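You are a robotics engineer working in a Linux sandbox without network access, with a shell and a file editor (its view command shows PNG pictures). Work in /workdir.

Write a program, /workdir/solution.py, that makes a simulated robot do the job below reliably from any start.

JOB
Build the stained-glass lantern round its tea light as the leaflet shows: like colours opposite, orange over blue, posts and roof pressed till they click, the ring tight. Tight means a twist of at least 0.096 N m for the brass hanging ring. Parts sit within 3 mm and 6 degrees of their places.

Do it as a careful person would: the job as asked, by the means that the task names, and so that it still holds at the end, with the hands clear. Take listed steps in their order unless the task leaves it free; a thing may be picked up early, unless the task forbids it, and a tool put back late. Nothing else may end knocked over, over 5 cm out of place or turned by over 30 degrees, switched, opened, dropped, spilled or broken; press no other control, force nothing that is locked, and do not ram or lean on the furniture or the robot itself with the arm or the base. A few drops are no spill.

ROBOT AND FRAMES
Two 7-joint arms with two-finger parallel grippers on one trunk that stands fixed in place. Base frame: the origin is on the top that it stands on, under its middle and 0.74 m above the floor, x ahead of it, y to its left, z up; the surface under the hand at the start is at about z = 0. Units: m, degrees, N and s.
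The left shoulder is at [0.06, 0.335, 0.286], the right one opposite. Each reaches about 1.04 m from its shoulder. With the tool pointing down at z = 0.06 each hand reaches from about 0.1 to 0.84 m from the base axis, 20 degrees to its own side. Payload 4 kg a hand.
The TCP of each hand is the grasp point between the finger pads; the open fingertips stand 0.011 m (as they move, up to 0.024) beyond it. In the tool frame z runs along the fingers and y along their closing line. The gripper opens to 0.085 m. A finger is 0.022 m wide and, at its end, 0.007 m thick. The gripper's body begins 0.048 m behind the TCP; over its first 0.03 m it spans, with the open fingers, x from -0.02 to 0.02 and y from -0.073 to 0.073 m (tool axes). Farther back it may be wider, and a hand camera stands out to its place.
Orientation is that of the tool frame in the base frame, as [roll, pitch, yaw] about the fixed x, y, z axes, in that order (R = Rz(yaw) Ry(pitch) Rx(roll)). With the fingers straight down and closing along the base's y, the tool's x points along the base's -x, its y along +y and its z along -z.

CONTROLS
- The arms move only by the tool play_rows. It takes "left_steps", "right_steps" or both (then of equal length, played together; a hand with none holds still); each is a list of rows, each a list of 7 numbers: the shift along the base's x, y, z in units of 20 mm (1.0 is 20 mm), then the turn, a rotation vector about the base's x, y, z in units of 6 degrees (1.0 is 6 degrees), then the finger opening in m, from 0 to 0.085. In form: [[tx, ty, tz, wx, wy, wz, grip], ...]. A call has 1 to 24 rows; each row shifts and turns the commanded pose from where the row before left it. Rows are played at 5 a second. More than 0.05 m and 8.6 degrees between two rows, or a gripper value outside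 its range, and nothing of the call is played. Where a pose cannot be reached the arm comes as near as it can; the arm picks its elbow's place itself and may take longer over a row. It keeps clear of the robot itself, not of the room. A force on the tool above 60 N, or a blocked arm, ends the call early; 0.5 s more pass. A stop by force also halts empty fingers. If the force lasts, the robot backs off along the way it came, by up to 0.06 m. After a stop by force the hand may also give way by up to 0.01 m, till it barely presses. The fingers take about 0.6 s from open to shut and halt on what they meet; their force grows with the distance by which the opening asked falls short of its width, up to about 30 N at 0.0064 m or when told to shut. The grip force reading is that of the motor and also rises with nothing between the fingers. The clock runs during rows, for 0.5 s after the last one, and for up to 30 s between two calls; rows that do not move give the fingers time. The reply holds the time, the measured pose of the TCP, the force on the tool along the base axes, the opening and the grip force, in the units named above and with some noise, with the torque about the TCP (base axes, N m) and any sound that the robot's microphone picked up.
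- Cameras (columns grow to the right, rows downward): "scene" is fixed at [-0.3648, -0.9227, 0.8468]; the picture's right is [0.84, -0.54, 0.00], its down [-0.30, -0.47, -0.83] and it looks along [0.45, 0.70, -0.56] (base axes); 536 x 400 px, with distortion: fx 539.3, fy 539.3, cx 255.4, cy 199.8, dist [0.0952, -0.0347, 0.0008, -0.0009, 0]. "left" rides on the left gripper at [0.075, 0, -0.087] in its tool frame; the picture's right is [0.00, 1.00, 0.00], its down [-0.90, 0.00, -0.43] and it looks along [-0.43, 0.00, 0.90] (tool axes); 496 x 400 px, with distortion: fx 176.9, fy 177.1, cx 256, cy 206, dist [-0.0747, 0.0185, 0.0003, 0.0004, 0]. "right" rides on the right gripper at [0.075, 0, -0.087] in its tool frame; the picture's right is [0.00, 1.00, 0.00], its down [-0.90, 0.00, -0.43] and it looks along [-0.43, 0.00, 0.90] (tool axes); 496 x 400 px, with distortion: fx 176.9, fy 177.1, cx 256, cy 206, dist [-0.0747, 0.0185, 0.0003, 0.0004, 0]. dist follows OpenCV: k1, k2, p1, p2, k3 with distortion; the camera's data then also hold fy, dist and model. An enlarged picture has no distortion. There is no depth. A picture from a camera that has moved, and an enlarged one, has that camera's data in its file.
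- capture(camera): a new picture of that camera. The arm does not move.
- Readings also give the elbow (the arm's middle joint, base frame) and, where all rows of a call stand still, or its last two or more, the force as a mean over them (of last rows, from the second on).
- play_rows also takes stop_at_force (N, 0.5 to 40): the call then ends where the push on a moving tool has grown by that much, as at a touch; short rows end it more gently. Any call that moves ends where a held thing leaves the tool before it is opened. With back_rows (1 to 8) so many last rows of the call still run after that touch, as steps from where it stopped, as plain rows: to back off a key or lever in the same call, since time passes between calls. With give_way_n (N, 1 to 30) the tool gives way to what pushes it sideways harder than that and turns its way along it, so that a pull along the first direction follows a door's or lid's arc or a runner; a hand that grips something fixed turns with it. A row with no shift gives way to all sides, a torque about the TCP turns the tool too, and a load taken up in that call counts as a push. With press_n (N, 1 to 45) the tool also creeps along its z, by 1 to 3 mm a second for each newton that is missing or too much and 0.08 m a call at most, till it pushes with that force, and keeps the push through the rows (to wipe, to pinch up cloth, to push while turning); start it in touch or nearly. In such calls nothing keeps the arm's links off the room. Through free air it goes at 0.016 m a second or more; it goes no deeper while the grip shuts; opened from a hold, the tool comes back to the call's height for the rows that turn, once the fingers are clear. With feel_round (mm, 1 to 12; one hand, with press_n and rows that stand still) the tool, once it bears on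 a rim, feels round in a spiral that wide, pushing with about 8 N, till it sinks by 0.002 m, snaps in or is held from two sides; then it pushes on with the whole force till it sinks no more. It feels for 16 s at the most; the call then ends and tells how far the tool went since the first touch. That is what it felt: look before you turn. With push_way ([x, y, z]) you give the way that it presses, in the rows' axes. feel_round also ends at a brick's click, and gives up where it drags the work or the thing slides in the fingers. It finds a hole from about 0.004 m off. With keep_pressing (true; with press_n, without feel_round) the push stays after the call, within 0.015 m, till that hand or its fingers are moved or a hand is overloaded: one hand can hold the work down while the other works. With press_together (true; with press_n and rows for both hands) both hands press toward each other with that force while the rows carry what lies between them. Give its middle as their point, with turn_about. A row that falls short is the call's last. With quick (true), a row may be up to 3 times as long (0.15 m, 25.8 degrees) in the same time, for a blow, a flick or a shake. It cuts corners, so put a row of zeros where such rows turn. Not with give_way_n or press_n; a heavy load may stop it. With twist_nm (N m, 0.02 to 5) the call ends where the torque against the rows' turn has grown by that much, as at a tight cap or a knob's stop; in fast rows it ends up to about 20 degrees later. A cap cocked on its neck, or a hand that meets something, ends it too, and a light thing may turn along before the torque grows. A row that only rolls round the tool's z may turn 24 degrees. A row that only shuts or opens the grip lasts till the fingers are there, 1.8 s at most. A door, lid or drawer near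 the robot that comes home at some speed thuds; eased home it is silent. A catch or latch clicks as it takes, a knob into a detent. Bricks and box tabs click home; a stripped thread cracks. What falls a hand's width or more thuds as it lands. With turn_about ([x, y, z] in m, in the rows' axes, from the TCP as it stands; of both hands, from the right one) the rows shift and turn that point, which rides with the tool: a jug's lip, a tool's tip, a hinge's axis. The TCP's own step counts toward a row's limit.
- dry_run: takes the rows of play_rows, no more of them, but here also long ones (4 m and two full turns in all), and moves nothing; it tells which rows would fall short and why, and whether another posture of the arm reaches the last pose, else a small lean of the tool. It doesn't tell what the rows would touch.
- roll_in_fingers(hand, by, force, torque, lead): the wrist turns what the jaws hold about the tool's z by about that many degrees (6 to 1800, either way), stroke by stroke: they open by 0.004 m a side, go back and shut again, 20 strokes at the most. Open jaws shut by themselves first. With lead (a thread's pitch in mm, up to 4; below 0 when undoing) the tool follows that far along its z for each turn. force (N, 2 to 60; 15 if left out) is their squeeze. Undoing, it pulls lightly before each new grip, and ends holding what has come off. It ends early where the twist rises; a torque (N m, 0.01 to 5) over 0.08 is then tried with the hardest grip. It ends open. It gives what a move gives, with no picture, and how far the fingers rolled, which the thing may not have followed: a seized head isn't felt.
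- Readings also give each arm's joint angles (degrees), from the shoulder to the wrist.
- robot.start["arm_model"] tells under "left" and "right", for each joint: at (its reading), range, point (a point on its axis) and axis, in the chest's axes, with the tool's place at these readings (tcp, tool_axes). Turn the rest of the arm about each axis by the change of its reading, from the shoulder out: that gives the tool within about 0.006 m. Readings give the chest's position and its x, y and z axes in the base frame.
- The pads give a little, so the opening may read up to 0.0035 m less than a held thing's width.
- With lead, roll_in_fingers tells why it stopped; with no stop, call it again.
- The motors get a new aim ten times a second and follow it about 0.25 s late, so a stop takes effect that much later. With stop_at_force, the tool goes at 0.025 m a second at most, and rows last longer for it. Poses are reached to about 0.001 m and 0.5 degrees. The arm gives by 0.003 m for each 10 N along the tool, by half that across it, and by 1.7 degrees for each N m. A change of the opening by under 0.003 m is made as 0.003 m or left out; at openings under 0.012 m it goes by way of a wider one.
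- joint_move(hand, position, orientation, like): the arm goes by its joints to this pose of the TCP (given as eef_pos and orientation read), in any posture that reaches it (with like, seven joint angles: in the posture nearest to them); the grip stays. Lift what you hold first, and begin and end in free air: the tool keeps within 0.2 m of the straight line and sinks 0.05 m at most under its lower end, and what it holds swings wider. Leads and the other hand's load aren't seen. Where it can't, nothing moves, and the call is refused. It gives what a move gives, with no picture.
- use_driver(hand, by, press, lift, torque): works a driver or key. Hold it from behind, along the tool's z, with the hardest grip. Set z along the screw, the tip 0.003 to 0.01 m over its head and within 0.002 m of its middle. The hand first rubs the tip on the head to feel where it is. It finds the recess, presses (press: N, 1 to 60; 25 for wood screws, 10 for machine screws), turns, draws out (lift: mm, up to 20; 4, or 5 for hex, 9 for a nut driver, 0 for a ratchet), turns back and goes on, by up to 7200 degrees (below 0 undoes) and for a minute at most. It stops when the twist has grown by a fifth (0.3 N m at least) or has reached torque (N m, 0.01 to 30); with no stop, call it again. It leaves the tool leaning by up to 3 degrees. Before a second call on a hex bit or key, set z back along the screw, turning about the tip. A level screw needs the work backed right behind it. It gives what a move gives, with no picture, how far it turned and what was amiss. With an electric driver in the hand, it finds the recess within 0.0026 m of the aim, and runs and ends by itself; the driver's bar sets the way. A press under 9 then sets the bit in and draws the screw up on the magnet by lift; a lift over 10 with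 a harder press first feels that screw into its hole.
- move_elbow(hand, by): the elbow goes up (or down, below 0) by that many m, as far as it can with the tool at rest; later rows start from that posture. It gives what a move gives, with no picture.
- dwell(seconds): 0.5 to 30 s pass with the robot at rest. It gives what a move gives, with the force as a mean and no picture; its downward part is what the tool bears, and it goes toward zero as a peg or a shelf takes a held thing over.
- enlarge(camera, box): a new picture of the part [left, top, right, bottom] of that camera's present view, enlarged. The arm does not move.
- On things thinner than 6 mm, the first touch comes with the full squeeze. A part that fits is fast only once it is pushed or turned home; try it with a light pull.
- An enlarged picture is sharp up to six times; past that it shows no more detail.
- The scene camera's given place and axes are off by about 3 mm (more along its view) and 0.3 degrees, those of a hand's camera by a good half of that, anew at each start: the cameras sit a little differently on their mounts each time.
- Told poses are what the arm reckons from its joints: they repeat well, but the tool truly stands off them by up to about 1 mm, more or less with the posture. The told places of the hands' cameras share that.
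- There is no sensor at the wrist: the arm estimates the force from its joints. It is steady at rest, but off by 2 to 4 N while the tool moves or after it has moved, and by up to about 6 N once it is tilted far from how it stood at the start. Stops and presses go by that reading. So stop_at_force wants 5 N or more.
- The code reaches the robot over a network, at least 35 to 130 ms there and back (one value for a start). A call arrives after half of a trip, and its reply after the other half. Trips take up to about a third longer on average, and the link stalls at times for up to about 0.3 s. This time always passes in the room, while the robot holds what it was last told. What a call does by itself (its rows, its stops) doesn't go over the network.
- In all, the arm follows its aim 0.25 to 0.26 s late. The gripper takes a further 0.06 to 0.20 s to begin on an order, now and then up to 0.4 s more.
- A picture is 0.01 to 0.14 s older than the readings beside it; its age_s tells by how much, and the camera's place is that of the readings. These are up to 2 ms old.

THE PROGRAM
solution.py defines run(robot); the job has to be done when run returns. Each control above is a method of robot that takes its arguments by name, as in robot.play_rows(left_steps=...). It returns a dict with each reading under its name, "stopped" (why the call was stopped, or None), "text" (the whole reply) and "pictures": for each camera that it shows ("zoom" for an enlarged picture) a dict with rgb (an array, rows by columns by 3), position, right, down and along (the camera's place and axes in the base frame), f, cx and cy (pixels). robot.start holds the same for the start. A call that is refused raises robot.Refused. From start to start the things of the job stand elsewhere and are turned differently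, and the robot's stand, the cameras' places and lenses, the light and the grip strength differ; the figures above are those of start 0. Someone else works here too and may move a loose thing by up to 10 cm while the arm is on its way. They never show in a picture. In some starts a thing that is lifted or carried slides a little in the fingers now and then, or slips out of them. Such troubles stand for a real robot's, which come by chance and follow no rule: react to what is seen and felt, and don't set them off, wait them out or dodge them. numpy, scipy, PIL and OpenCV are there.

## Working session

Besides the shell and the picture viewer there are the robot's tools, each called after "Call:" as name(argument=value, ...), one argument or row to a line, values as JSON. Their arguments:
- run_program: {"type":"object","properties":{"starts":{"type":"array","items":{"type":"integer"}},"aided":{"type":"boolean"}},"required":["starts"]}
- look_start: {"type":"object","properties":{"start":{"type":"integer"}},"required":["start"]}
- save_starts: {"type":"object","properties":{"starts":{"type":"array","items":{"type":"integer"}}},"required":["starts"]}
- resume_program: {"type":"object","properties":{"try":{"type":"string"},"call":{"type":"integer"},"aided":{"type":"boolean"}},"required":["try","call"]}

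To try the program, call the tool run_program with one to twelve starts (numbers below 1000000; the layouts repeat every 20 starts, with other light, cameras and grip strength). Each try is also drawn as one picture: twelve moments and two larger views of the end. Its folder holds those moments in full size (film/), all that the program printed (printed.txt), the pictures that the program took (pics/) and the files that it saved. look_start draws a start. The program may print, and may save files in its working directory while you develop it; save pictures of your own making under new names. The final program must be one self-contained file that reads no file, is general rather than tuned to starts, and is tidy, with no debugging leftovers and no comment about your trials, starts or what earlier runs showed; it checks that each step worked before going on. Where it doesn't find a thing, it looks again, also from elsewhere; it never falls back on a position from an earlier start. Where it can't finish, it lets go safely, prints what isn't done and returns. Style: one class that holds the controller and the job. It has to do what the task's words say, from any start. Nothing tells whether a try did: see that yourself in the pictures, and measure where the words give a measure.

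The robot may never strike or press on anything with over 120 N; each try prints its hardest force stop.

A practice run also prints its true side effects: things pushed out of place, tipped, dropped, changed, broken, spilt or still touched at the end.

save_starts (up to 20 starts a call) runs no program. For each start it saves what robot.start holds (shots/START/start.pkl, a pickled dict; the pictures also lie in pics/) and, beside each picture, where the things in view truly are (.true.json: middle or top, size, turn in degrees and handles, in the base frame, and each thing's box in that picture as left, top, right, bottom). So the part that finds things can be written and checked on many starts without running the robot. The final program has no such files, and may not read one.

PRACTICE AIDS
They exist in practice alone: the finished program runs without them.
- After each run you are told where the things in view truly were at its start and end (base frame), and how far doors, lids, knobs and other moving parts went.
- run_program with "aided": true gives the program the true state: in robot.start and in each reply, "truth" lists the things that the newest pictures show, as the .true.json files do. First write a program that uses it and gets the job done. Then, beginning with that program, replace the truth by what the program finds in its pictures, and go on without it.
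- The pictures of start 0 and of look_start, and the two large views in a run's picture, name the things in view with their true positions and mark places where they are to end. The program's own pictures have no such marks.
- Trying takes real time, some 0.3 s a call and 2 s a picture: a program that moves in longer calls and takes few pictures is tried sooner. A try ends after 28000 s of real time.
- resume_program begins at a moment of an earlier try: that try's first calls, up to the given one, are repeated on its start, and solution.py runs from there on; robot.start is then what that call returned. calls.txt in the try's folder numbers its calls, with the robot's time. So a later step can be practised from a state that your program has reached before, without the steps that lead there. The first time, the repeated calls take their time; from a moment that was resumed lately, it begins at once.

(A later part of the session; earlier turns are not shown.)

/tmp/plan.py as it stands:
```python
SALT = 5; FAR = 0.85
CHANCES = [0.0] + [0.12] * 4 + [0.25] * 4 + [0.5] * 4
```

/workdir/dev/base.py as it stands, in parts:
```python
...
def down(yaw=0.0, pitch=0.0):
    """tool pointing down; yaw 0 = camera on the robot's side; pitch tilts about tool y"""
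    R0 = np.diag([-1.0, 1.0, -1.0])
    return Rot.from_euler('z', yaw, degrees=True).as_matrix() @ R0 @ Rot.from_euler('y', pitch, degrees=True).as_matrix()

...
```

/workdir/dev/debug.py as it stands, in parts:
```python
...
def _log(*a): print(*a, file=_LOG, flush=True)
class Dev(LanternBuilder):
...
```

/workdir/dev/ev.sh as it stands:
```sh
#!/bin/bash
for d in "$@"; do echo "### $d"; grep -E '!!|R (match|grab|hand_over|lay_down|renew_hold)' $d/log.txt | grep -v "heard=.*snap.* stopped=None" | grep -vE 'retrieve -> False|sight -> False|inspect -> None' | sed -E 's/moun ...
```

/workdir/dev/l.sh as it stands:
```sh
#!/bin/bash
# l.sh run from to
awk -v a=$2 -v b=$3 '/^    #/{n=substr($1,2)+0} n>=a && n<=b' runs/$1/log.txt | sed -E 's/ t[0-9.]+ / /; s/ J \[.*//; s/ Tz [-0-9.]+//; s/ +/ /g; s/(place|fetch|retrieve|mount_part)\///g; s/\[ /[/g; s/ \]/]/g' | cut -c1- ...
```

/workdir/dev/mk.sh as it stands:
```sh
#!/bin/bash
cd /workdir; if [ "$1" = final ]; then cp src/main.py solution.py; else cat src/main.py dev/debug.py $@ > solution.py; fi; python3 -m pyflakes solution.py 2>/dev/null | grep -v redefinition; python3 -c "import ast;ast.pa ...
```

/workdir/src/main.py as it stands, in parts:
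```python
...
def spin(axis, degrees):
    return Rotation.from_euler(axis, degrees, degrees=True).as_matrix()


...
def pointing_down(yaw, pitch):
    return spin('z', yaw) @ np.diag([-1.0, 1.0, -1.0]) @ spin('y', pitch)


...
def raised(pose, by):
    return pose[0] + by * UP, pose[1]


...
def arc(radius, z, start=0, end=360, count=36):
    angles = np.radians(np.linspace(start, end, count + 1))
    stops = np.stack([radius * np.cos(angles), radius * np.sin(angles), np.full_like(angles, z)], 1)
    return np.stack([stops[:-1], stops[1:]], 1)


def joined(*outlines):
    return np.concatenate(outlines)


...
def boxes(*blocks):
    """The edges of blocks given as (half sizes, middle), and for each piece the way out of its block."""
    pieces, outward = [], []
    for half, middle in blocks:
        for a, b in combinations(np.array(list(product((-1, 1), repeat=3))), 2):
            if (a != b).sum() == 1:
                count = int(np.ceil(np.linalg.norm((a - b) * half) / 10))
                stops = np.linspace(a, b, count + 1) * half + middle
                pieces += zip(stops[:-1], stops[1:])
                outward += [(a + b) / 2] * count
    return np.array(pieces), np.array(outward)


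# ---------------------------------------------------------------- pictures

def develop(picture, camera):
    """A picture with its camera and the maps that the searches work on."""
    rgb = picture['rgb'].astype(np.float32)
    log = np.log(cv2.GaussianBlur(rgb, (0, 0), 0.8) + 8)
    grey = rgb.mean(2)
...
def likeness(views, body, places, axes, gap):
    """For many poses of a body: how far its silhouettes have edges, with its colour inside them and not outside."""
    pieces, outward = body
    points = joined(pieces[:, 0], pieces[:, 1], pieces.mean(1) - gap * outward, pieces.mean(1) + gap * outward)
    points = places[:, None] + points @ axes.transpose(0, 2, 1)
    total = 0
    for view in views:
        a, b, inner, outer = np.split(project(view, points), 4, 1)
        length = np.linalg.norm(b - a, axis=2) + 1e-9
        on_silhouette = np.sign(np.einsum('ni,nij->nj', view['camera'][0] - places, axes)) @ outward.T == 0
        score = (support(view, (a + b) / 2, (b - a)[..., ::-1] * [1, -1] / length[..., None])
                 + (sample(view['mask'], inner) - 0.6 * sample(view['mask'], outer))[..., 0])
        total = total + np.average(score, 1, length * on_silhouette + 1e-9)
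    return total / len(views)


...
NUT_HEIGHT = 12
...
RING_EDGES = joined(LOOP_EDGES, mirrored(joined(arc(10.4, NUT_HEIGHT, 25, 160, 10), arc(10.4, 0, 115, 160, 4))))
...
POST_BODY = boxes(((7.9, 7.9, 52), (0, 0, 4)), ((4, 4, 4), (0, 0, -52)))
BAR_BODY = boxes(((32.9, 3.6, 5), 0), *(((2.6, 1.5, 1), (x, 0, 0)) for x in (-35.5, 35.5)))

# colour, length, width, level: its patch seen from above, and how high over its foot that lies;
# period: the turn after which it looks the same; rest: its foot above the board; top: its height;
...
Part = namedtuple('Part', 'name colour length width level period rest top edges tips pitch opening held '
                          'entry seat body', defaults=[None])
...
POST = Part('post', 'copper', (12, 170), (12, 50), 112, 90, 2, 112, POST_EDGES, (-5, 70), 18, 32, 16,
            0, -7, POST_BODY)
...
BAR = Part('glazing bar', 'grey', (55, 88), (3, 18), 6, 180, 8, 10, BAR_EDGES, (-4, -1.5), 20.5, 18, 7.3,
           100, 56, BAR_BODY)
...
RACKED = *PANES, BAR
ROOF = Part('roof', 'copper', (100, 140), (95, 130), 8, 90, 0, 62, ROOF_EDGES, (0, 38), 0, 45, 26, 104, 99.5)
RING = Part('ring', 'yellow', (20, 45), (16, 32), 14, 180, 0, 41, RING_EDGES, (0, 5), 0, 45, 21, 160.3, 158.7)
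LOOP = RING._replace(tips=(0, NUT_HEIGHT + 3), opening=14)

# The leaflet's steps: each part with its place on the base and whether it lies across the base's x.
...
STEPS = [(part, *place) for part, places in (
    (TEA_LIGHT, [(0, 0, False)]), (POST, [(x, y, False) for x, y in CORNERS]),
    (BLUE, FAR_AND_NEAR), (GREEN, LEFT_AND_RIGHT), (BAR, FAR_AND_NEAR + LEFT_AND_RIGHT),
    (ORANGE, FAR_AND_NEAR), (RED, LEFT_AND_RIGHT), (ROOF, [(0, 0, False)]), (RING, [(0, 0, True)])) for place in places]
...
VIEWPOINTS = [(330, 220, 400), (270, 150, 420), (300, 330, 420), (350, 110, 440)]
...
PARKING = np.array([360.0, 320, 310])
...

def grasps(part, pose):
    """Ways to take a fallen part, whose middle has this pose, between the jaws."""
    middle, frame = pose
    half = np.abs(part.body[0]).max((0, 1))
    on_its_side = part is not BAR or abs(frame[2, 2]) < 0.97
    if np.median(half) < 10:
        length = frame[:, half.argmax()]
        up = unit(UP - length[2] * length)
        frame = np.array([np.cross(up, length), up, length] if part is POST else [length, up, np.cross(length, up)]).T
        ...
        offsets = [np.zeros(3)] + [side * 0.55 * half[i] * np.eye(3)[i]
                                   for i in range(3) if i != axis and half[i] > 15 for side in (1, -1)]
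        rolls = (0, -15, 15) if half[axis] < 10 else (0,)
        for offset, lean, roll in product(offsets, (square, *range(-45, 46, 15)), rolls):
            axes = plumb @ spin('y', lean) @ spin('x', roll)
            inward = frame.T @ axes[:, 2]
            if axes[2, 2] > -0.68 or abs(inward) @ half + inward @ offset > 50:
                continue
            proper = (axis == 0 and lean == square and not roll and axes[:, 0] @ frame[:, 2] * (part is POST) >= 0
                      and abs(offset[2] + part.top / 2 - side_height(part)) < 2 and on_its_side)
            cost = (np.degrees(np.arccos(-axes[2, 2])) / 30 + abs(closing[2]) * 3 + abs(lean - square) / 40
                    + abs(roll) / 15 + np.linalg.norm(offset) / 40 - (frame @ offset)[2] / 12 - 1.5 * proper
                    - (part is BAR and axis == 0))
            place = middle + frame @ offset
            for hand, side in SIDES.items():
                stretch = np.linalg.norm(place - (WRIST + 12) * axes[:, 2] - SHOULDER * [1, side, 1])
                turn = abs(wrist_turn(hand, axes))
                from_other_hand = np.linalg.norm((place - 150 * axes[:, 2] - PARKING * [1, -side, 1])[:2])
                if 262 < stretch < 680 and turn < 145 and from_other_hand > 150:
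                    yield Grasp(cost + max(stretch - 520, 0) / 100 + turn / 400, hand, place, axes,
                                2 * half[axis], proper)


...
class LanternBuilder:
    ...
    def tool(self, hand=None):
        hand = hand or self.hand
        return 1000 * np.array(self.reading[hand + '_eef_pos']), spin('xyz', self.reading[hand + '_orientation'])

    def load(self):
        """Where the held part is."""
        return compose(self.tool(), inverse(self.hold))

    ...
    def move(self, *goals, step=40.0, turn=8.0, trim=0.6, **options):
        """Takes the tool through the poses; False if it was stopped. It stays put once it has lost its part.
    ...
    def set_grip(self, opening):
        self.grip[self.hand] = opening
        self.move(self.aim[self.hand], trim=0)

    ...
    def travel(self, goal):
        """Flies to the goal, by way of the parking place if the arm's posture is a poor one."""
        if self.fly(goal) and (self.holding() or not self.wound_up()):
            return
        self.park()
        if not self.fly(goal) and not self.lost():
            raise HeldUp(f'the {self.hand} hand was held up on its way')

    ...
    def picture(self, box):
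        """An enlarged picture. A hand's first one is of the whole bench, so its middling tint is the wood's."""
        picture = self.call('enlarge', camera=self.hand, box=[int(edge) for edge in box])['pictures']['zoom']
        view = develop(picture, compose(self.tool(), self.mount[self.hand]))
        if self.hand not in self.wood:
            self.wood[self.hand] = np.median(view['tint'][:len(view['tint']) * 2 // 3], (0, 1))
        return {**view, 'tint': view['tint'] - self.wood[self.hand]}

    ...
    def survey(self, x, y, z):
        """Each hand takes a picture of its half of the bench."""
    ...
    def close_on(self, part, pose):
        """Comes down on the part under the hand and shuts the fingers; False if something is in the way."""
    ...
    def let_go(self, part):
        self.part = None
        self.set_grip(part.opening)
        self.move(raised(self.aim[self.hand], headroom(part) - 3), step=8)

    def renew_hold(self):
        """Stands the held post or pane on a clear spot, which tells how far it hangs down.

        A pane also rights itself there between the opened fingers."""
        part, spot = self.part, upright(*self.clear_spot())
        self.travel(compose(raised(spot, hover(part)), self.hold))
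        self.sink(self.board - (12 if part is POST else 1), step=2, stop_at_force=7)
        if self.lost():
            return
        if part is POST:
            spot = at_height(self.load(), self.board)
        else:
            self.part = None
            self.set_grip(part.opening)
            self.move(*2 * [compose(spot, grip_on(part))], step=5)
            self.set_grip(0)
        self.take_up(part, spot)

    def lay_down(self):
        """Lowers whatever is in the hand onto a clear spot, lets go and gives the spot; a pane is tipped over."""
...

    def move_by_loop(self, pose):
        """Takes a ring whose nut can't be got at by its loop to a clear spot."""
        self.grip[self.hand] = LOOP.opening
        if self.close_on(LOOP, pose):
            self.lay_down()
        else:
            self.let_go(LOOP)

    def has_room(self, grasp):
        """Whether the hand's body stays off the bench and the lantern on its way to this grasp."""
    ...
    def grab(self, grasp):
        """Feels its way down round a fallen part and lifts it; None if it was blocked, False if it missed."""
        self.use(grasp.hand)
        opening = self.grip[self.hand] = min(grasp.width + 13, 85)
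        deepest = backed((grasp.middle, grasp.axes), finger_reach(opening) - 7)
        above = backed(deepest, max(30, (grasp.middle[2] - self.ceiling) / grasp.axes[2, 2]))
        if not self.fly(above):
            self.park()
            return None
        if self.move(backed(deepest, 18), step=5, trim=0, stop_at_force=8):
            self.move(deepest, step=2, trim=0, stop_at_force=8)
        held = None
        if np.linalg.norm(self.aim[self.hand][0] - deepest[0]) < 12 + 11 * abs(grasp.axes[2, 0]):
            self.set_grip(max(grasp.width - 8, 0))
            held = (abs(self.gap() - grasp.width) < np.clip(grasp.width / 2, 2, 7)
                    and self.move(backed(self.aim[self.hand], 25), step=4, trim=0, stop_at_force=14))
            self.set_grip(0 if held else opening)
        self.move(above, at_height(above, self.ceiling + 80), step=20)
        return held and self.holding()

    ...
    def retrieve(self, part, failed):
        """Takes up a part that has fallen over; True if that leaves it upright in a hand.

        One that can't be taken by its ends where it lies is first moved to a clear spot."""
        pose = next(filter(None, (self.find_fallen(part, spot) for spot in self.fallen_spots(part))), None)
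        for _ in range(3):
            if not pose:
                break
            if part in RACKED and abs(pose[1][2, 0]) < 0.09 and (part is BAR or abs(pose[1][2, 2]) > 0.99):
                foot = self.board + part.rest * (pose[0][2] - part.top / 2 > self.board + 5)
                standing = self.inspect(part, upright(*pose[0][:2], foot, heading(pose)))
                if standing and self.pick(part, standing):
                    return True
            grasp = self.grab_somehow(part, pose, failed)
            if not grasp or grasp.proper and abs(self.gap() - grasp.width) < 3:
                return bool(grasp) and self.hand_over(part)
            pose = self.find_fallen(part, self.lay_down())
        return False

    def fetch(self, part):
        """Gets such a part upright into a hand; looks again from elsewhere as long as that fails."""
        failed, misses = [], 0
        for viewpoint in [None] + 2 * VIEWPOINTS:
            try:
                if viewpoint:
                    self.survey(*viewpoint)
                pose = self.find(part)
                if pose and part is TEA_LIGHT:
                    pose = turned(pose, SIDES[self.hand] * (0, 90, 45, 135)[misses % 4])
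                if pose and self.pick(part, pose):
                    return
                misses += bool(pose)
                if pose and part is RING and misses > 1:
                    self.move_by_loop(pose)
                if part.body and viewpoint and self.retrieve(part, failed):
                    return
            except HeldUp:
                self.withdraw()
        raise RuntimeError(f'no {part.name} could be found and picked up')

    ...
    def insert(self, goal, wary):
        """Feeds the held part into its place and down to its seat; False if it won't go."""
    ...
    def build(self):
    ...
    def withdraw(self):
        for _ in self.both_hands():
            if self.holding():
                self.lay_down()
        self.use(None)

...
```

```bash
cd /workdir; W=170 dev/ev.sh runs/029_start4 runs/029_start8 runs/029_start12 | awk '{print}' | cut -c1-165 | head -70
```

```text
### runs/029_start4
 !! #73 t112.3 step 1 place/sight/travel heard=thud clicks=0 stopped=None
 !! DROP step 1 post row 11 of 5 up; foot [305.34 -78.86 180.1 ] heard thud
 R match042 q 1.50 at [308.55 -33.4 22.87] tilt 90 yaw -16 | truth post [0.309, -0.034, 0.023] yaw -179.0 tilt 90
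 R grab -> False: cost 3.0 right at [312.16 -2.82 22.76] z [-0.06 -0.5 -0.87] w 16 proper False
 R match047 q 1.50 at [308.06 -34.33 22.22] tilt 88 yaw -7 | truth post [0.309, -0.034, 0.023] yaw -179.0 tilt 90
 R grab -> False: cost 2.9 right at [311.67 -3.76 23.21] z [-0.06 -0.5 -0.87] w 16 proper False
 R match052 q 1.52 at [308.62 -34.07 22.53] tilt 91 yaw -7 | truth post [0.309, -0.034, 0.023] yaw -179.0 tilt 90
 R grab -> False: cost 3.0 right at [312.17 -3.48 21.86] z [-0.06 -0.5 -0.87] w 16 proper False
 R match060 q 1.51 at [309.21 -33.87 21.6 ] tilt 90 yaw 173 | truth post [0.309, -0.034, 0.023] yaw -179.0 tilt 90
 R grab -> False: cost 2.9 right at [312.8 -3.28 21.7 ] z [-0.06 -0.5 -0.87] w 16 proper False
 R match065 q 1.52 at [308.86 -34.07 21.31] tilt 90 yaw -7 | truth post [0.309, -0.034, 0.023] yaw -179.0 tilt 90
 R grab -> False: cost 2.9 right at [312.46 -3.48 21.56] z [-0.06 -0.5 -0.87] w 16 proper False
 R match070 q 1.52 at [308.81 -33.84 21.93] tilt 91 yaw 32 | truth post [0.309, -0.034, 0.023] yaw -179.0 tilt 90
 R grab -> False: cost 3.0 right at [312.22 -3.23 21.43] z [-0.06 -0.5 -0.87] w 16 proper False
 R match075 q 1.52 at [308.83 -33.72 22. ] tilt 89 yaw -43 | truth post [0.309, -0.034, 0.023] yaw -179.0 tilt 90
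 R grab -> False: cost 2.9 right at [312.4 -3.14 22.63] z [-0.06 -0.5 -0.87] w 16 proper False
### runs/029_start8
 !! #247 t342.0 step 7 place/sight/travel heard=thud clicks=4 stopped=None
 !! DROP step 7 green pane row 8 of 5 up; foot [266.57 21.6 169.6 ] heard thud
 R match066 q 1.18 at [225.66 20.9 28.06] tilt 114 yaw 165 | truth tall green pane [0.226, 0.021, 0.028] yaw -14.0 tilt 66
 R grab -> False: cost -0.6 right at [225.66 20.9 28.06] z [-0.13 -0.38 -0.91] w 76 proper True
 R match071 q 1.28 at [227.67 26.83 25.15] tilt 102 yaw -13 | truth tall green pane [0.228, 0.027, 0.025] yaw -14.0 tilt 77
 R grab -> None: cost 1.3 right at [231.62 42.5 21.79] z [ 0.02 -0.22 -0.98] w 76 proper False
 !! #317 t473.5 step 8 fetch/retrieve/grab_somehow/grab clicks=4 stopped=stopped in row 5 (right hand): the held thing left the tool
 !! #318 t474.5 step 8 fetch/retrieve/grab_somehow/grab/set_grip heard=pop clicks=3 stopped=None
 !! #319 step 8 grab -> False
 R grab -> False: cost 2.0 right at [223.72 11.17 28.52] z [-0.05 -0.5 -0.86] w 76 proper False
 R match076 q 1.31 at [231.63 26.11 24.98] tilt 77 yaw 166 | truth tall green pane [0.232, 0.026, 0.025] yaw -15.0 tilt 77
 R grab -> None: cost 2.0 right at [231.63 26.11 24.98] z [-0.07 -0.5 -0.86] w 76 proper False
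 !! #345 t550.1 step 8 fetch/retrieve/grab_somehow/grab clicks=3 stopped=stopped in row 6 (right hand): the held thing left the tool
 !! #347 step 8 grab -> False
 R grab -> False: cost 2.0 right at [227.41 10.58 28.61] z [-0.07 -0.5 -0.86] w 76 proper False
 R match081 q 1.29 at [231.79 24.8 25.81] tilt 101 yaw 165 | truth tall green pane [0.232, 0.025, 0.025] yaw -15.0 tilt 77
 R grab -> None: cost 1.3 right at [236.24 40.36 22.61] z [ 0.03 -0.21 -0.98] w 76 proper False
 !! #370 t610.3 step 8 fetch/retrieve/grab_somehow/grab clicks=3 stopped=stopped in row 7 (right hand): the held thing left the tool
 !! #372 step 8 grab -> False
 R grab -> False: cost 2.1 right at [227.33 9.23 29.01] z [-0.06 -0.5 -0.86] w 76 proper False
 R match086 q 1.28 at [232.47 25.68 25.14] tilt 102 yaw 164 | truth tall green pane [0.233, 0.026, 0.025] yaw -16.0 tilt 77
 R grab -> None: cost 2.1 right at [232.47 25.68 25.14] z [-0.07 -0.5 -0.86] w 76 proper False
 R grab -> None: cost 1.3 right at [237.03 41.18 21.81] z [ 0.02 -0.21 -0.98] w 76 proper False
 R grab -> False: cost 2.1 right at [227.91 10.17 28.46] z [-0.07 -0.5 -0.86] w 76 proper False
 R match091 q 1.26 at [232.34 24.53 25.21] tilt 103 yaw 163 | truth tall green pane [0.233, 0.025, 0.025] yaw -17.0 tilt 77
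 R grab -> None: cost 2.0 right at [232.34 24.53 25.21] z [-0.11 -0.49 -0.86] w 76 proper False
 R grab -> None: cost 1.3 right at [237.28 39.83 21.53] z [-0.02 -0.23 -0.97] w 76 proper False
 R grab -> None: cost 2.0 right at [232.34 24.53 25.21] z [-0.11 -0.49 -0.86] w 76 proper False
 R grab -> None: cost 1.3 right at [237.28 39.83 21.53] z [-0.02 -0.23 -0.97] w 76 proper False
 R match096 q 1.28 at [232.45 24.41 25.24] tilt 78 yaw 163 | truth tall green pane [0.233, 0.025, 0.025] yaw -17.0 tilt 77
 R grab -> None: cost 2.1 right at [232.45 24.41 25.24] z [-0.08 -0.5 -0.86] w 76 proper False
 R grab -> None: cost 1.4 right at [237.55 39.75 21.93] z [ 0.01 -0.22 -0.98] w 76 proper False
 R grab -> None: cost 2.1 right at [232.45 24.41 25.24] z [-0.08 -0.5 -0.86] w 76 proper False
 R grab -> None: cost 1.4 right at [237.55 39.75 21.93] z [ 0.01 -0.22 -0.98] w 76 proper False
 R match101 q 1.26 at [232.31 25.02 24.87] tilt 77 yaw -17 | truth tall green pane [0.233, 0.025, 0.025] yaw -17.0 tilt 77
 R grab -> None: cost 2.0 right at [232.31 25.02 24.87] z [-0.09 -0.5 -0.86] w 76 proper False
 R grab -> None: cost 1.4 right at [237.21 40.33 21.18] z [-0. -0.23 -0.97] w 76 proper False
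 R grab -> None: cost 2.0 right at [232.31 25.02 24.87] z [-0.09 -0.5 -0.86] w 76 proper False
 R grab -> None: cost 1.4 right at [237.21 40.33 21.18] z [-0. -0.23 -0.97] w 76 proper False
### runs/029_start12
 !! DROP step 6 blue pane row 2 of 5 up; foot [212.21 63.94 169.4 ] heard None
 R match054 q 1.78 at [214.69 63.06 63.51] tilt 50 yaw 3 | truth tall blue pane [0.215, 0.064, 0.063] yaw 3.0 tilt 50
 R grab -> False: cost 0.9 right at [201.19 62.32 79.45] z [ 0. -0.23 -0.97] w 3 proper False
 R match059 q 1.75 at [219.28 66.08 63.53] tilt 124 yaw -6 | truth tall blue pane [0.219, 0.067, 0.063] yaw -5.0 tilt 55
 R grab -> None: cost 1.2 right at [207.57 67.26 80.8 ] z [-0.01 -0.31 -0.95] w 3 proper False
 R grab -> None: cost 1.8 right at [232.94 66.2 72.78] z [-0.01 -0.31 -0.95] w 3 proper False
 R grab -> True: cost 2.1 right at [207.57 67.26 80.8 ] z [ 0.71 -0.05 -0.71] w 3 proper False
```

```bash
cd /workdir; awk '/^    #/{n=substr($1,2)+0} n>=262' runs/029_start12/log.txt | sed -E 's/ Tz [-0-9.]+//; s/ +/ /g; s/(place|fetch|retrieve|mount_part|grab_somehow)\///g; s/\[ /[/g; s/ \]/]/g' | cut -c1-160 | tail -36
```

```text
 #262 t406.8 grab r n19 tcp [182.5 67.9 105.9] F[-1.2, 0.7, -1.1] op 16.0 J [87 44 -23 110 63 71 -153] Ez 589
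 #263 t409.2 grab r n9 tcp [195. 66.8 93.1] F[-1.6, -0.3, -1.4] op 16.0 J [86 45 -22 111 65 69 -154] Ez 583
 #264 t410.4 grab/set_grip r n1 tcp [194.9 67.7 94.1] F[-1.1, 1.8, -1.4] op 2.7 J [86 45 -22 111 65 69 -154] Ez 584
 #265 t412.5 grab r n7 tcp [177.7 69. 111.4] F[-0.9, -0.2, -2.5] op 2.7 J [88 44 -24 110 62 71 -152] Ez 592
 #266 t413.3 grab/set_grip r n1 tcp [177.4 68.5 111.1] F[-1.4, 0.7, -1.8] op 2.7 J [88 44 -24 110 62 71 -152] Ez 592
 #267 t415.7 grab r n9 tcp [116.6 73.2 239.8] F[-0.5, -1.4, -1.9] op 2.7 J [90 33 -31 98 51 89 -140] Ez 640
 R grab -> True: cost 2.1 right at [207.57 67.26 80.8] z [0.71 -0.05 -0.71] y [-0.03 -1. 0.05] x [0.71 0.02 0.71] w 3 proper False
 R clear_spot [326. 140. 14.9]
 #268 t416.9 lay_down/travel r n24 tcp [117.1 73.4 259.2] F[-0.5, -0.6, -2.2] op 2.7 J [90 31 -32 98 51 90 -137] Ez 649
 #269 t418.0 lay_down/travel r n6 tcp [135.4 78.8 258.8] F[-1.5, -1.1, -3.0] op 2.7 J [89 30 -32 102 56 88 -132] Ez 651
 #270 t419.4 lay_down/travel/park r n24 tcp [134.8 78.9 310.] F[-1.2, -0.5, -3.4] op 2.7 J [88 26 -33 98 54 92 -124] Ez 666
 #271 t420.2 lay_down/travel/park r n6 tcp [134.9 78.9 309.9] F[-1.1, -0.6, -3.3] op 2.7 J [88 26 -33 98 54 92 -124] Ez 666
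 #272 t421.5 lay_down/travel/park r n0 tcp [134.9 78.8 310.] F[-1.5, -0.7, -3.3] op 2.7 J [95 24 -23 98 51 89 -122] Ez 671
 #273 t422.5 lay_down/travel r n24 tcp [134.9 78.8 309.9] F[-1.6, -0.6, -3.4] op 2.7 J [94 24 -23 98 51 89 -122] Ez 671
 #274 t423.7 lay_down/travel r n3 tcp [134.9 78.8 309.9] F[-1.6, -0.7, -3.1] op 2.7 J [94 24 -23 98 51 89 -122] Ez 671
 R clear_spot [326. 140. 14.9]
 #275 t424.5 withdraw/lay_down/travel r n24 tcp [134.9 78.8 309.9] F[-1.5, -0.7, -3.3] op 2.7 J [94 24 -23 98 51 89 -122] Ez 671
 #276 t425.7 withdraw/lay_down/travel r n3 tcp [134.9 78.8 309.9] F[-1.6, -0.6, -3.2] op 2.7 J [94 24 -23 98 51 89 -122] Ez 671
 #277 t426.6 withdraw/lay_down/travel/park r n24 tcp [134.9 78.8 309.9] F[-1.6, -0.8, -3.3] op 2.7 J [94 24 -23 98 51 89 -122] Ez 671
 #278 t427.8 withdraw/lay_down/travel/park r n3 tcp [134.9 78.8 309.9] F[-1.6, -0.7, -3.3] op 2.7 J [94 24 -23 98 51 89 -122] Ez 671
 #279 t428.7 withdraw/lay_down/travel/park r n0 tcp [134.9 78.8 309.9] F[-1.6, -0.7, -3.2] op 2.7 J [94 24 -23 98 51 89 -122] Ez 671
 #280 t429.7 withdraw/lay_down/travel r n24 tcp [134.9 78.8 309.9] F[-1.6, -0.7, -3.3] op 2.7 J [94 24 -23 98 51 89 -122] Ez 671
 #281 t430.9 withdraw/lay_down/travel r n3 tcp [134.9 78.8 309.9] F[-1.7, -0.7, -3.2] op 2.7 J [94 24 -23 98 51 89 -122] Ez 671
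 R clear_spot [326. 140. 14.9]
 #282 t431.7 lay_down/travel r n24 tcp [134.9 78.8 309.9] F[-1.5, -0.7, -3.1] op 2.7 J [94 24 -23 98 51 89 -122] Ez 671
 #283 t432.9 lay_down/travel r n3 tcp [134.9 78.8 309.9] F[-1.6, -0.7, -3.2] op 2.7 J [94 24 -23 98 51 89 -122] Ez 671
 #284 t433.8 lay_down/travel/park r n24 tcp [134.9 78.8 309.9] F[-1.5, -0.7, -3.1] op 2.7 J [94 24 -23 98 51 89 -122] Ez 671
 #285 t435.0 lay_down/travel/park r n3 tcp [134.9 78.8 309.9] F[-1.5, -0.9, -3.2] op 2.7 J [94 24 -23 98 51 89 -122] Ez 671
 #286 t435.9 lay_down/travel/park r n0 tcp [134.9 78.8 309.9] F[-1.6, -0.8, -3.2] op 2.7 J [94 24 -23 98 51 89 -122] Ez 671
 #287 t436.9 lay_down/travel r n24 tcp [134.9 78.8 309.9] F[-1.5, -0.8, -3.2] op 2.7 J [94 24 -23 98 51 89 -122] Ez 671
 #288 t438.1 lay_down/travel r n3 tcp [134.9 78.8 309.9] F[-1.5, -0.8, -3.1] op 2.7 J [94 24 -23 98 51 89 -122] Ez 671
```

```bash
cd /workdir; for f in runs/0[012]*_start*/log.txt; do grep -B1 -E 'left the tool' $f | awk -v f=${f:5:13} '/^    #/{p=$0} /left the tool/ && !/grab/{match(p,/foot \[[^]]*\]/); print f, $4,$5,$6, substr($0,index($0,"in row"),9), substr(p,RSTART,RLENGTH)}'; done | sed 's/  */ /g' | cut -c1-120; W=140 dev/l.sh 029_start4 195 203
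```

```text
017_start2/lo step 2 mount_part/place/sight/travel in row 4 foot [ 218.42 -364.71 158.69]
017_start7/lo step 14 mount_part/place/insert/line_up in row 2 foot [188.3 -48.67 139.71]
019_start4/lo step 0 fetch/retrieve/hand_over in row 8 
024_start16/l step 6 mount_part/place/sight/travel in row 4 foot [332.83 99.26 148.1 ]
024_start16/l step 18 mount_part/fetch/pick/take_up in row 6 foot [320.22 278.92 37.3 ]
024_start18/l step 2 mount_part/place/sight/travel in row 4 foot [ 218.18 -365.56 158.58]
024_start9/lo step 13 mount_part/place/sight/travel in row 3 foot [ 212.31 -210.08 121.08]
027_start1/lo step 7 mount_part/place/sight/travel in row 5 foot [212.88 199.24 168.5 ]
027_start2/lo step 13 mount_part/place/sight/travel in row 3 foot [325.24 120.39 129.1 ]
028_start211/ step 17 mount_part/place/sight/travel in row 4 foot [ 323.75 -239.87 132.6 ]
029_start7/lo step 8 mount_part/place/sight/travel in row 4 foot [213. 154.53 161.4 ]
029_start7/lo step 8 mount_part/place/sight/travel in row 4 foot [212.77 154.26 161.6 ]
 #196 find_fallen/travel l n5 tcp [397. -29.6 184.3] F[-0.8, -1.3, 0.0] op 84.7
 #198 find_fallen/travel l n5 tcp [373.6 -104.6 184.4] F[-0.5, -1.3, 0.2] op 84.7
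 R match047 q 1.50 at [308.06 -34.33 22.22] tilt 88 yaw -7 | truth grooved lantern post [0.309, -0.034, 0.023] yaw -179.0 tilt 90
 #200 grab_somehow/grab/use/park l n19 tcp [360. 320.1 310.1] F[-0.1, -2.3, 1.4] op 84.7
 #201 grab_somehow/grab r n16 tcp [321.9 82.7 172.2] F[0.4, 0.5, -0.4] op 28.3
 #202 grab_somehow/grab r n24 tcp [321.6 77.9 164.8] F[0.8, 2.0, -0.9] op 28.3
 #203 grab_somehow/grab r n4 tcp [321.5 77.9 164.7] F[0.9, 2.2, -0.8] op 28.3
```

```bash
cd /workdir; awk '/^    #/{n=substr($1,2)+0} n>=201 && n<=209' runs/029_start4/log.txt | sed -E 's/ Tz [-0-9.]+//; s/ +/ /g; s/(place|fetch|retrieve|mount_part|grab_somehow)\///g; s/\[ /[/g; s/ \]/]/g' | cut -c1-200;  W=140 dev/l.sh 029_start8 283 292; python3 -c "
import cv2,numpy as np
a=cv2.imread('runs/029_start4/match047.png');b=cv2.imread('runs/029_start8/match076.png')
cv2.imwrite('/tmp/a.png',np.vstack([a,b]))"
```

```text
 #201 t304.6 grab r n16 tcp [321.9 82.7 172.2] F[0.4, 0.5, -0.4] op 28.3 J [47 59 -44 55 38 108 0] Ez 504
 #202 t305.8 grab r n24 tcp [321.6 77.9 164.8] F[0.8, 2.0, -0.9] op 28.3 J [47 59 -42 57 37 106 0] Ez 508
 #203 t306.6 grab r n4 tcp [321.5 77.9 164.7] F[0.9, 2.2, -0.8] op 28.3 J [47 59 -42 57 37 106 0] Ez 508
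 #204 t309.1 grab r n9 tcp [321.5 77.9 164.7] F[0.9, 2.1, -0.8] op 28.3 J [47 59 -42 57 37 106 0] Ez 508
 #205 t310.3 grab/set_grip r n1 tcp [321.5 77.9 164.7] F[0.9, 2.2, -0.7] op 7.3 J [47 59 -42 57 37 106 0] Ez 508
 #206 t311.5 grab/set_grip r n1 tcp [321.5 77.9 164.7] F[0.9, 1.9, -0.6] op 29.0 J [47 59 -42 57 37 106 0] Ez 507
 #207 t312.3 grab r n12 tcp [322. 82.4 173.1] F[1.5, 1.2, -0.7] op 29.0 J [48 59 -42 55 37 107 1] Ez 508
 R grab -> False: cost 2.9 right at [311.67 -3.76 23.21] z [-0.06 -0.5 -0.87] y [0.99 -0.12 0.] x [0.1 0.86 -0.5] w 16 proper False
 !! #207 step 4 retrieve -> False
 R retrieve -> False #207 t 312.3
 #208 t314.6 survey/travel r n22 tcp [321.9 82.5 293.6] F[0.7, 1.0, -0.1] op 29.0 J [67 49 9 42 6 117 26] Ez 562
 #209 t315.4 survey/travel/park r n18 tcp [322.6 83. 298.6] F[-0.5, 1.2, -0.8] op 29.0 J [68 48 14 41 3 118 28] Ez 563
 #283 find_fallen/travel l n10 tcp [297.8 106.3 179.5] F[1.1, -2.6, -0.2] op 85.3
 #285 find_fallen/travel l n6 tcp [357.7 30.9 179.3] F[0.6, -1.1, -0.3] op 85.3
 #287 find_fallen/travel l n6 tcp [297.1 -43.6 179.8] F[-1.5, -1.4, -2.7] op 85.3
 R match066 q 1.18 at [225.66 20.9 28.06] tilt 114 yaw 165 | truth tall green pane [0.226, 0.021, 0.028] yaw -14.0 tilt 66
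 #289 grab_somehow/grab/use/park l n18 tcp [360.5 320.8 310.1] F[-0.5, -2.4, -1.5] op 85.3
 #290 grab_somehow/grab r n17 tcp [245.2 76.4 161.9] F[0.3, 0.0, 0.6] op 84.9
 #291 grab_somehow/grab r n24 tcp [228.4 29.9 52.2] F[1.3, -1.3, 0.4] op 84.9
 #292 grab_somehow/grab r n1 tcp [227.6 29. 47.7] F[0.3, -2.0, 1.2] op 84.9
```

View /tmp/a.png

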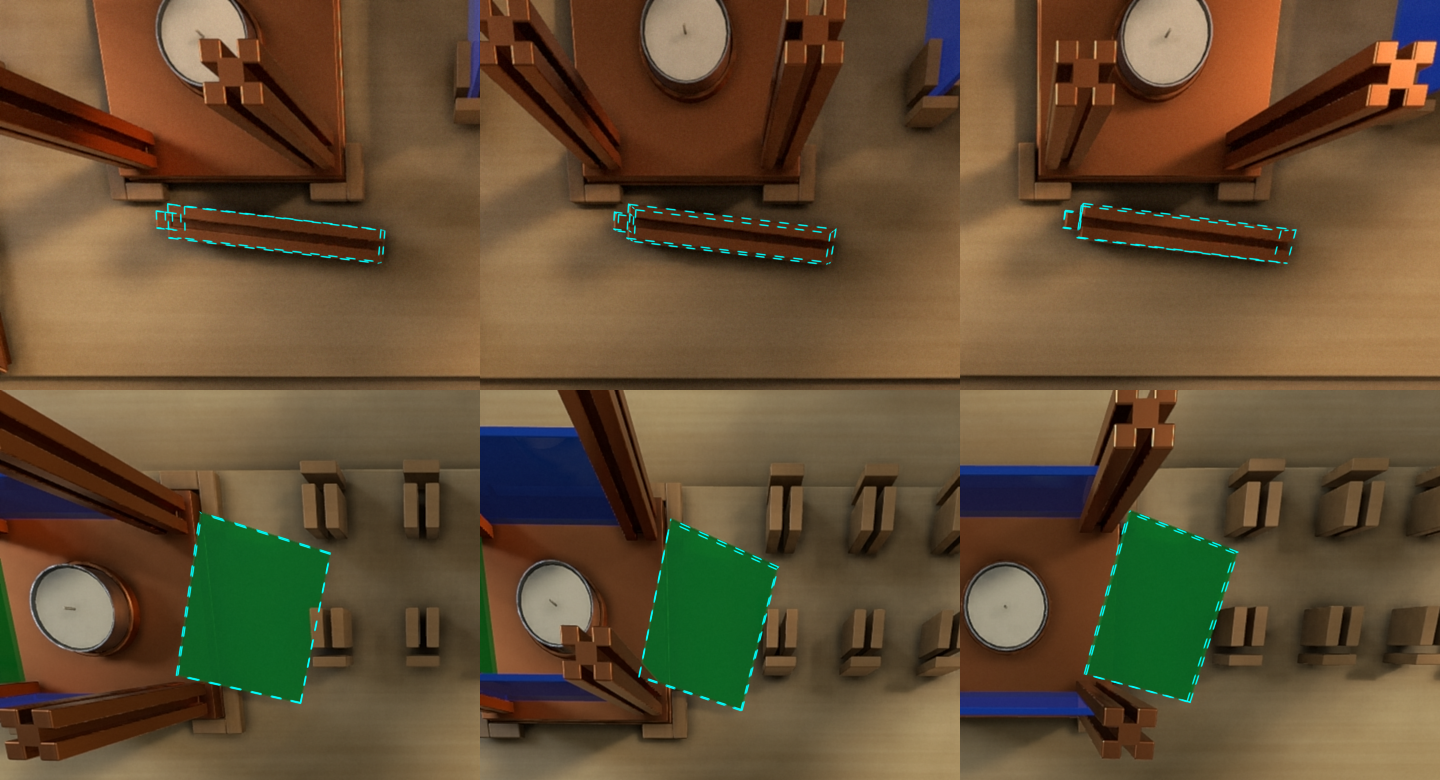

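```bash
cd /workdir; cp src/main.py src/main_v7.py; grep -c move_by_loop runs/027_start6/log.txt; python3 - <<'EOF'
s=open('src/main.py').read()
def rep(a,b,n=1):
    global s
    assert s.count(a)==n,(s.count(a),a)
    s=s.replace(a,b)
rep('''    return np.array(pieces), np.array(outward)

''','''    return np.array(pieces), np.array(outward)


def hoop(outer, inner, z):
    """The same for the rims of a flat hoop that stands along x."""
    circle = arc(1, 0, -50, 230, 14) @ spin('x', 90).T
    return joined(outer * circle, inner * circle) + (0, 0, z), joined(circle, -circle).mean(1)

''')
rep('''        on_silhouette = np.sign(np.einsum('ni,nij->nj', view['camera'][0] - places, axes)) @ outward.T == 0
''','''        facing = np.sign(np.einsum('ni,nij->nj', view['camera'][0] - places, axes))
        on_silhouette = facing @ np.trunc(outward).T == 0
''')
rep('''for x in (-35.5, 35.5)))
''','''for x in (-35.5, 35.5)))
RING_BODY = tuple(map(joined, boxes(((10.4, 3.5, 6), (0, 0, -14.5))), hoop(14.5, 10.5, 6)))
''')
rep('''RING = Part('ring', 'yellow', (20, 45), (16, 32), 14, 180, 0, 41, RING_EDGES, (0, 5), 0, 45, 21, 160.3, 158.7)
LOOP = RING._replace(tips=(0, NUT_HEIGHT + 3), opening=14)
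''','''RING = Part('ring', 'yellow', (20, 45), (16, 32), 14, 180, 0, 41, RING_EDGES, (0, 5), 0, 45, 21,
            160.3, 158.7, RING_BODY)
''')
rep('''            proper = (axis == 0 and lean == square and not roll and axes[:, 0] @ frame[:, 2] * (part is POST) >= 0
''','''            proper = (axis == 0 and lean == square and not roll and (part in RACKED or axes[:, 0] @ frame[:, 2] > 0)
''')
rep('''                from_other_hand = np.linalg.norm((place - 150 * axes[:, 2] - PARKING * [1, -side, 1])[:2])
                if 262 < stretch < 680 and turn < 145 and from_other_hand > 150:
''','''                if 262 < stretch < 680 and turn < 145 and keeps_clear(side, place, axes):
''')
rep('''def grasps(part, pose):''','''def keeps_clear(side, place, axes):
    """Whether a hand that comes at this place along its fingers keeps off the other, parked one and the trunk."""
    way = (place - np.outer((150, 300, 420), axes[:, 2]))[:, :2] * [1, side]
    return (np.linalg.norm(way - PARKING[:2] * [1, -1], axis=1).min() > 150
            and (way[-1, 0] > 100 or way[-1, 1] > 170))


def grasps(part, pose):''')
rep('''        if np.linalg.norm(self.aim[self.hand][0] - deepest[0]) < 12''','''        if np.linalg.norm(self.tool()[0] - deepest[0]) < 12''')
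rep('''    def move_by_loop(self, pose):
        """Takes a ring whose nut can't be got at by its loop to a clear spot."""
        self.grip[self.hand] = LOOP.opening
        if self.close_on(LOOP, pose):
            self.lay_down()
        else:
            self.let_go(LOOP)

''','')
rep('''                if pose and part is RING and misses > 1:
                    self.move_by_loop(pose)
''','')
rep('''            if part in RACKED and abs(pose[1][2, 0]) < 0.09 and (part is BAR or abs(pose[1][2, 2]) > 0.99):
''','''            if abs(pose[1][2, 0]) < 0.09 if part is BAR else part is not POST and abs(pose[1][2, 2]) > 0.985:
''')
rep('''        """Stands the held post or pane on a clear spot, which tells how far it hangs down.

        A pane also rights itself there between the opened fingers."""''','''        """Stands the held part on a clear spot, which tells how far it hangs down.

        All but a post also right themselves there between the opened fingers."""''')
open('src/main.py','w').write(s)
EOF
awk 'length>120' src/main.py
cat > dev/h3.py <<'EOF'


# ======== practice: tip the ring over near its place and fetch it again
def run(robot):
    d = Dev(robot)
    rng = np.random.default_rng(int(abs(robot.start['left_eef_pos'][0]) * 1e5) % 1000 + SALT)
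    del STEPS[:]
    STEPS.extend([(RING, 0, 0, True)] * 19)
    d.mount_part = lambda *a: None
    def ring():
        d.picture([0, 0, 495, 399])
        return [(t['centre'], t.get('yaw'), t.get('tilt')) for t in d.reading.get('truth') or [] if 'ring' in t['name']]
    try:
        d.build(); d.done = 18
        d.fetch(RING)
        for k in range(CYCLES):
            spot = np.array([rng.uniform(270, 340), rng.uniform(120, 300), d.board + rng.uniform(60, 110)])
            if d.hand == 'right':
                d.lay_down(); d.survey(*VIEWPOINTS[0]); d.fetch(RING)
            d.travel((spot, pointing_down(rng.uniform(40, 130), rng.uniform(35, 55))))
            d.part = None; d.set_grip(45); d.move(raised(d.aim[d.hand], 60))
            d.spots['ring'] = []
            _log(f'  !! DROP cycle {k} #{d.calls}')
            d.fetch(RING)
            print('cycle', k, 'ok', d.hand, d.calls, 'load', d.load()[0].round(), ring())
        d.withdraw()
    except Exception:
        print(_tb.format_exc()[-300:])
EOF
echo 'SALT=1; CYCLES=3' > /tmp/plan.py; dev/mk.sh dev/h3.py /tmp/plan.py; python3 -c "
import sys; sys.path.insert(0,'src')
from main import *
print(RING_BODY[0].shape,RING_BODY[1].shape,np.abs(RING_BODY[0]).max((0,1)),np.abs(RING_BODY[1][-28:]).max())
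for yaw in (0,60,130,200,290):
    pose=(np.array([320,250,25.]),spin('z',yaw)@spin('x',85))
    g=sorted(grasps(RING,pose),key=lambda g:g.cost)
    print(len(g),[(round(x.cost,1),x.hand,x.width,bool(x.proper)) for x in g[:3]])
"
```

```text
10
(52, 2, 3) (52, 3) [14.27971242  3.5        20.5       ] 0.984807753012208
39 [(np.float64(-1.3), 'left', np.float64(28.559424837354033), True), (np.float64(0.2), 'left', np.float64(28.559424837354033), False), (np.float64(0.4), 'left', np.float64(28.559424837354033), False)]
38 [(np.float64(0.3), 'left', np.float64(28.559424837354033), False), (np.float64(0.5), 'left', np.float64(28.559424837354033), False), (np.float64(0.5), 'left', np.float64(28.559424837354033), False)]
41 [(np.float64(-1.0), 'left', np.float64(28.559424837354033), True), (np.float64(0.3), 'left', np.float64(28.559424837354033), False), (np.float64(0.3), 'left', np.float64(28.559424837354033), False)]
31 [(np.float64(0.2), 'left', np.float64(28.559424837354033), False), (np.float64(0.2), 'left', np.float64(28.559424837354033), False), (np.float64(0.4), 'left', np.float64(28.559424837354033), False)]
38 [(np.float64(-1.1), 'left', np.float64(28.559424837354033), True), (np.float64(0.3), 'left', np.float64(28.559424837354033), False), (np.float64(0.4), 'left', np.float64(28.559424837354033), False)]
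```

```bash
cd /workdir; ls; wc -l src/main.py solution.py; cat dev/mk.sh; cat dev/h3.py; cat /tmp/plan.py
```

```text
dev
pics
runs
shots
solution.py
src
start0
  1299 src/main.py
  1419 solution.py
  2718 total
#!/bin/bash
cd /workdir; if [ "$1" = final ]; then cp src/main.py solution.py; else cat src/main.py dev/debug.py $@ > solution.py; fi; python3 -m pyflakes solution.py 2>/dev/null | grep -v redefinition; python3 -c "import ast;ast.parse(open('/workdir/solution.py').read())"


# ======== practice: tip the ring over near its place and fetch it again
def run(robot):
    d = Dev(robot)
    rng = np.random.default_rng(int(abs(robot.start['left_eef_pos'][0]) * 1e5) % 1000 + SALT)
    del STEPS[:]
    STEPS.extend([(RING, 0, 0, True)] * 19)
    d.mount_part = lambda *a: None
    def ring():
        d.picture([0, 0, 495, 399])
        return [(t['centre'], t.get('yaw'), t.get('tilt')) for t in d.reading.get('truth') or [] if 'ring' in t['name']]
    try:
        d.build(); d.done = 18
        d.fetch(RING)
        for k in range(CYCLES):
            spot = np.array([rng.uniform(270, 340), rng.uniform(120, 300), d.board + rng.uniform(60, 110)])
            if d.hand == 'right':
                d.lay_down(); d.survey(*VIEWPOINTS[0]); d.fetch(RING)
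            d.travel((spot, pointing_down(rng.uniform(40, 130), rng.uniform(35, 55))))
            d.part = None; d.set_grip(45); d.move(raised(d.aim[d.hand], 60))
            d.spots['ring'] = []
            _log(f'  !! DROP cycle {k} #{d.calls}')
            d.fetch(RING)
            print('cycle', k, 'ok', d.hand, d.calls, 'load', d.load()[0].round(), ring())
        d.withdraw()
    except Exception:
        print(_tb.format_exc()[-300:])
SALT=1; CYCLES=3
```

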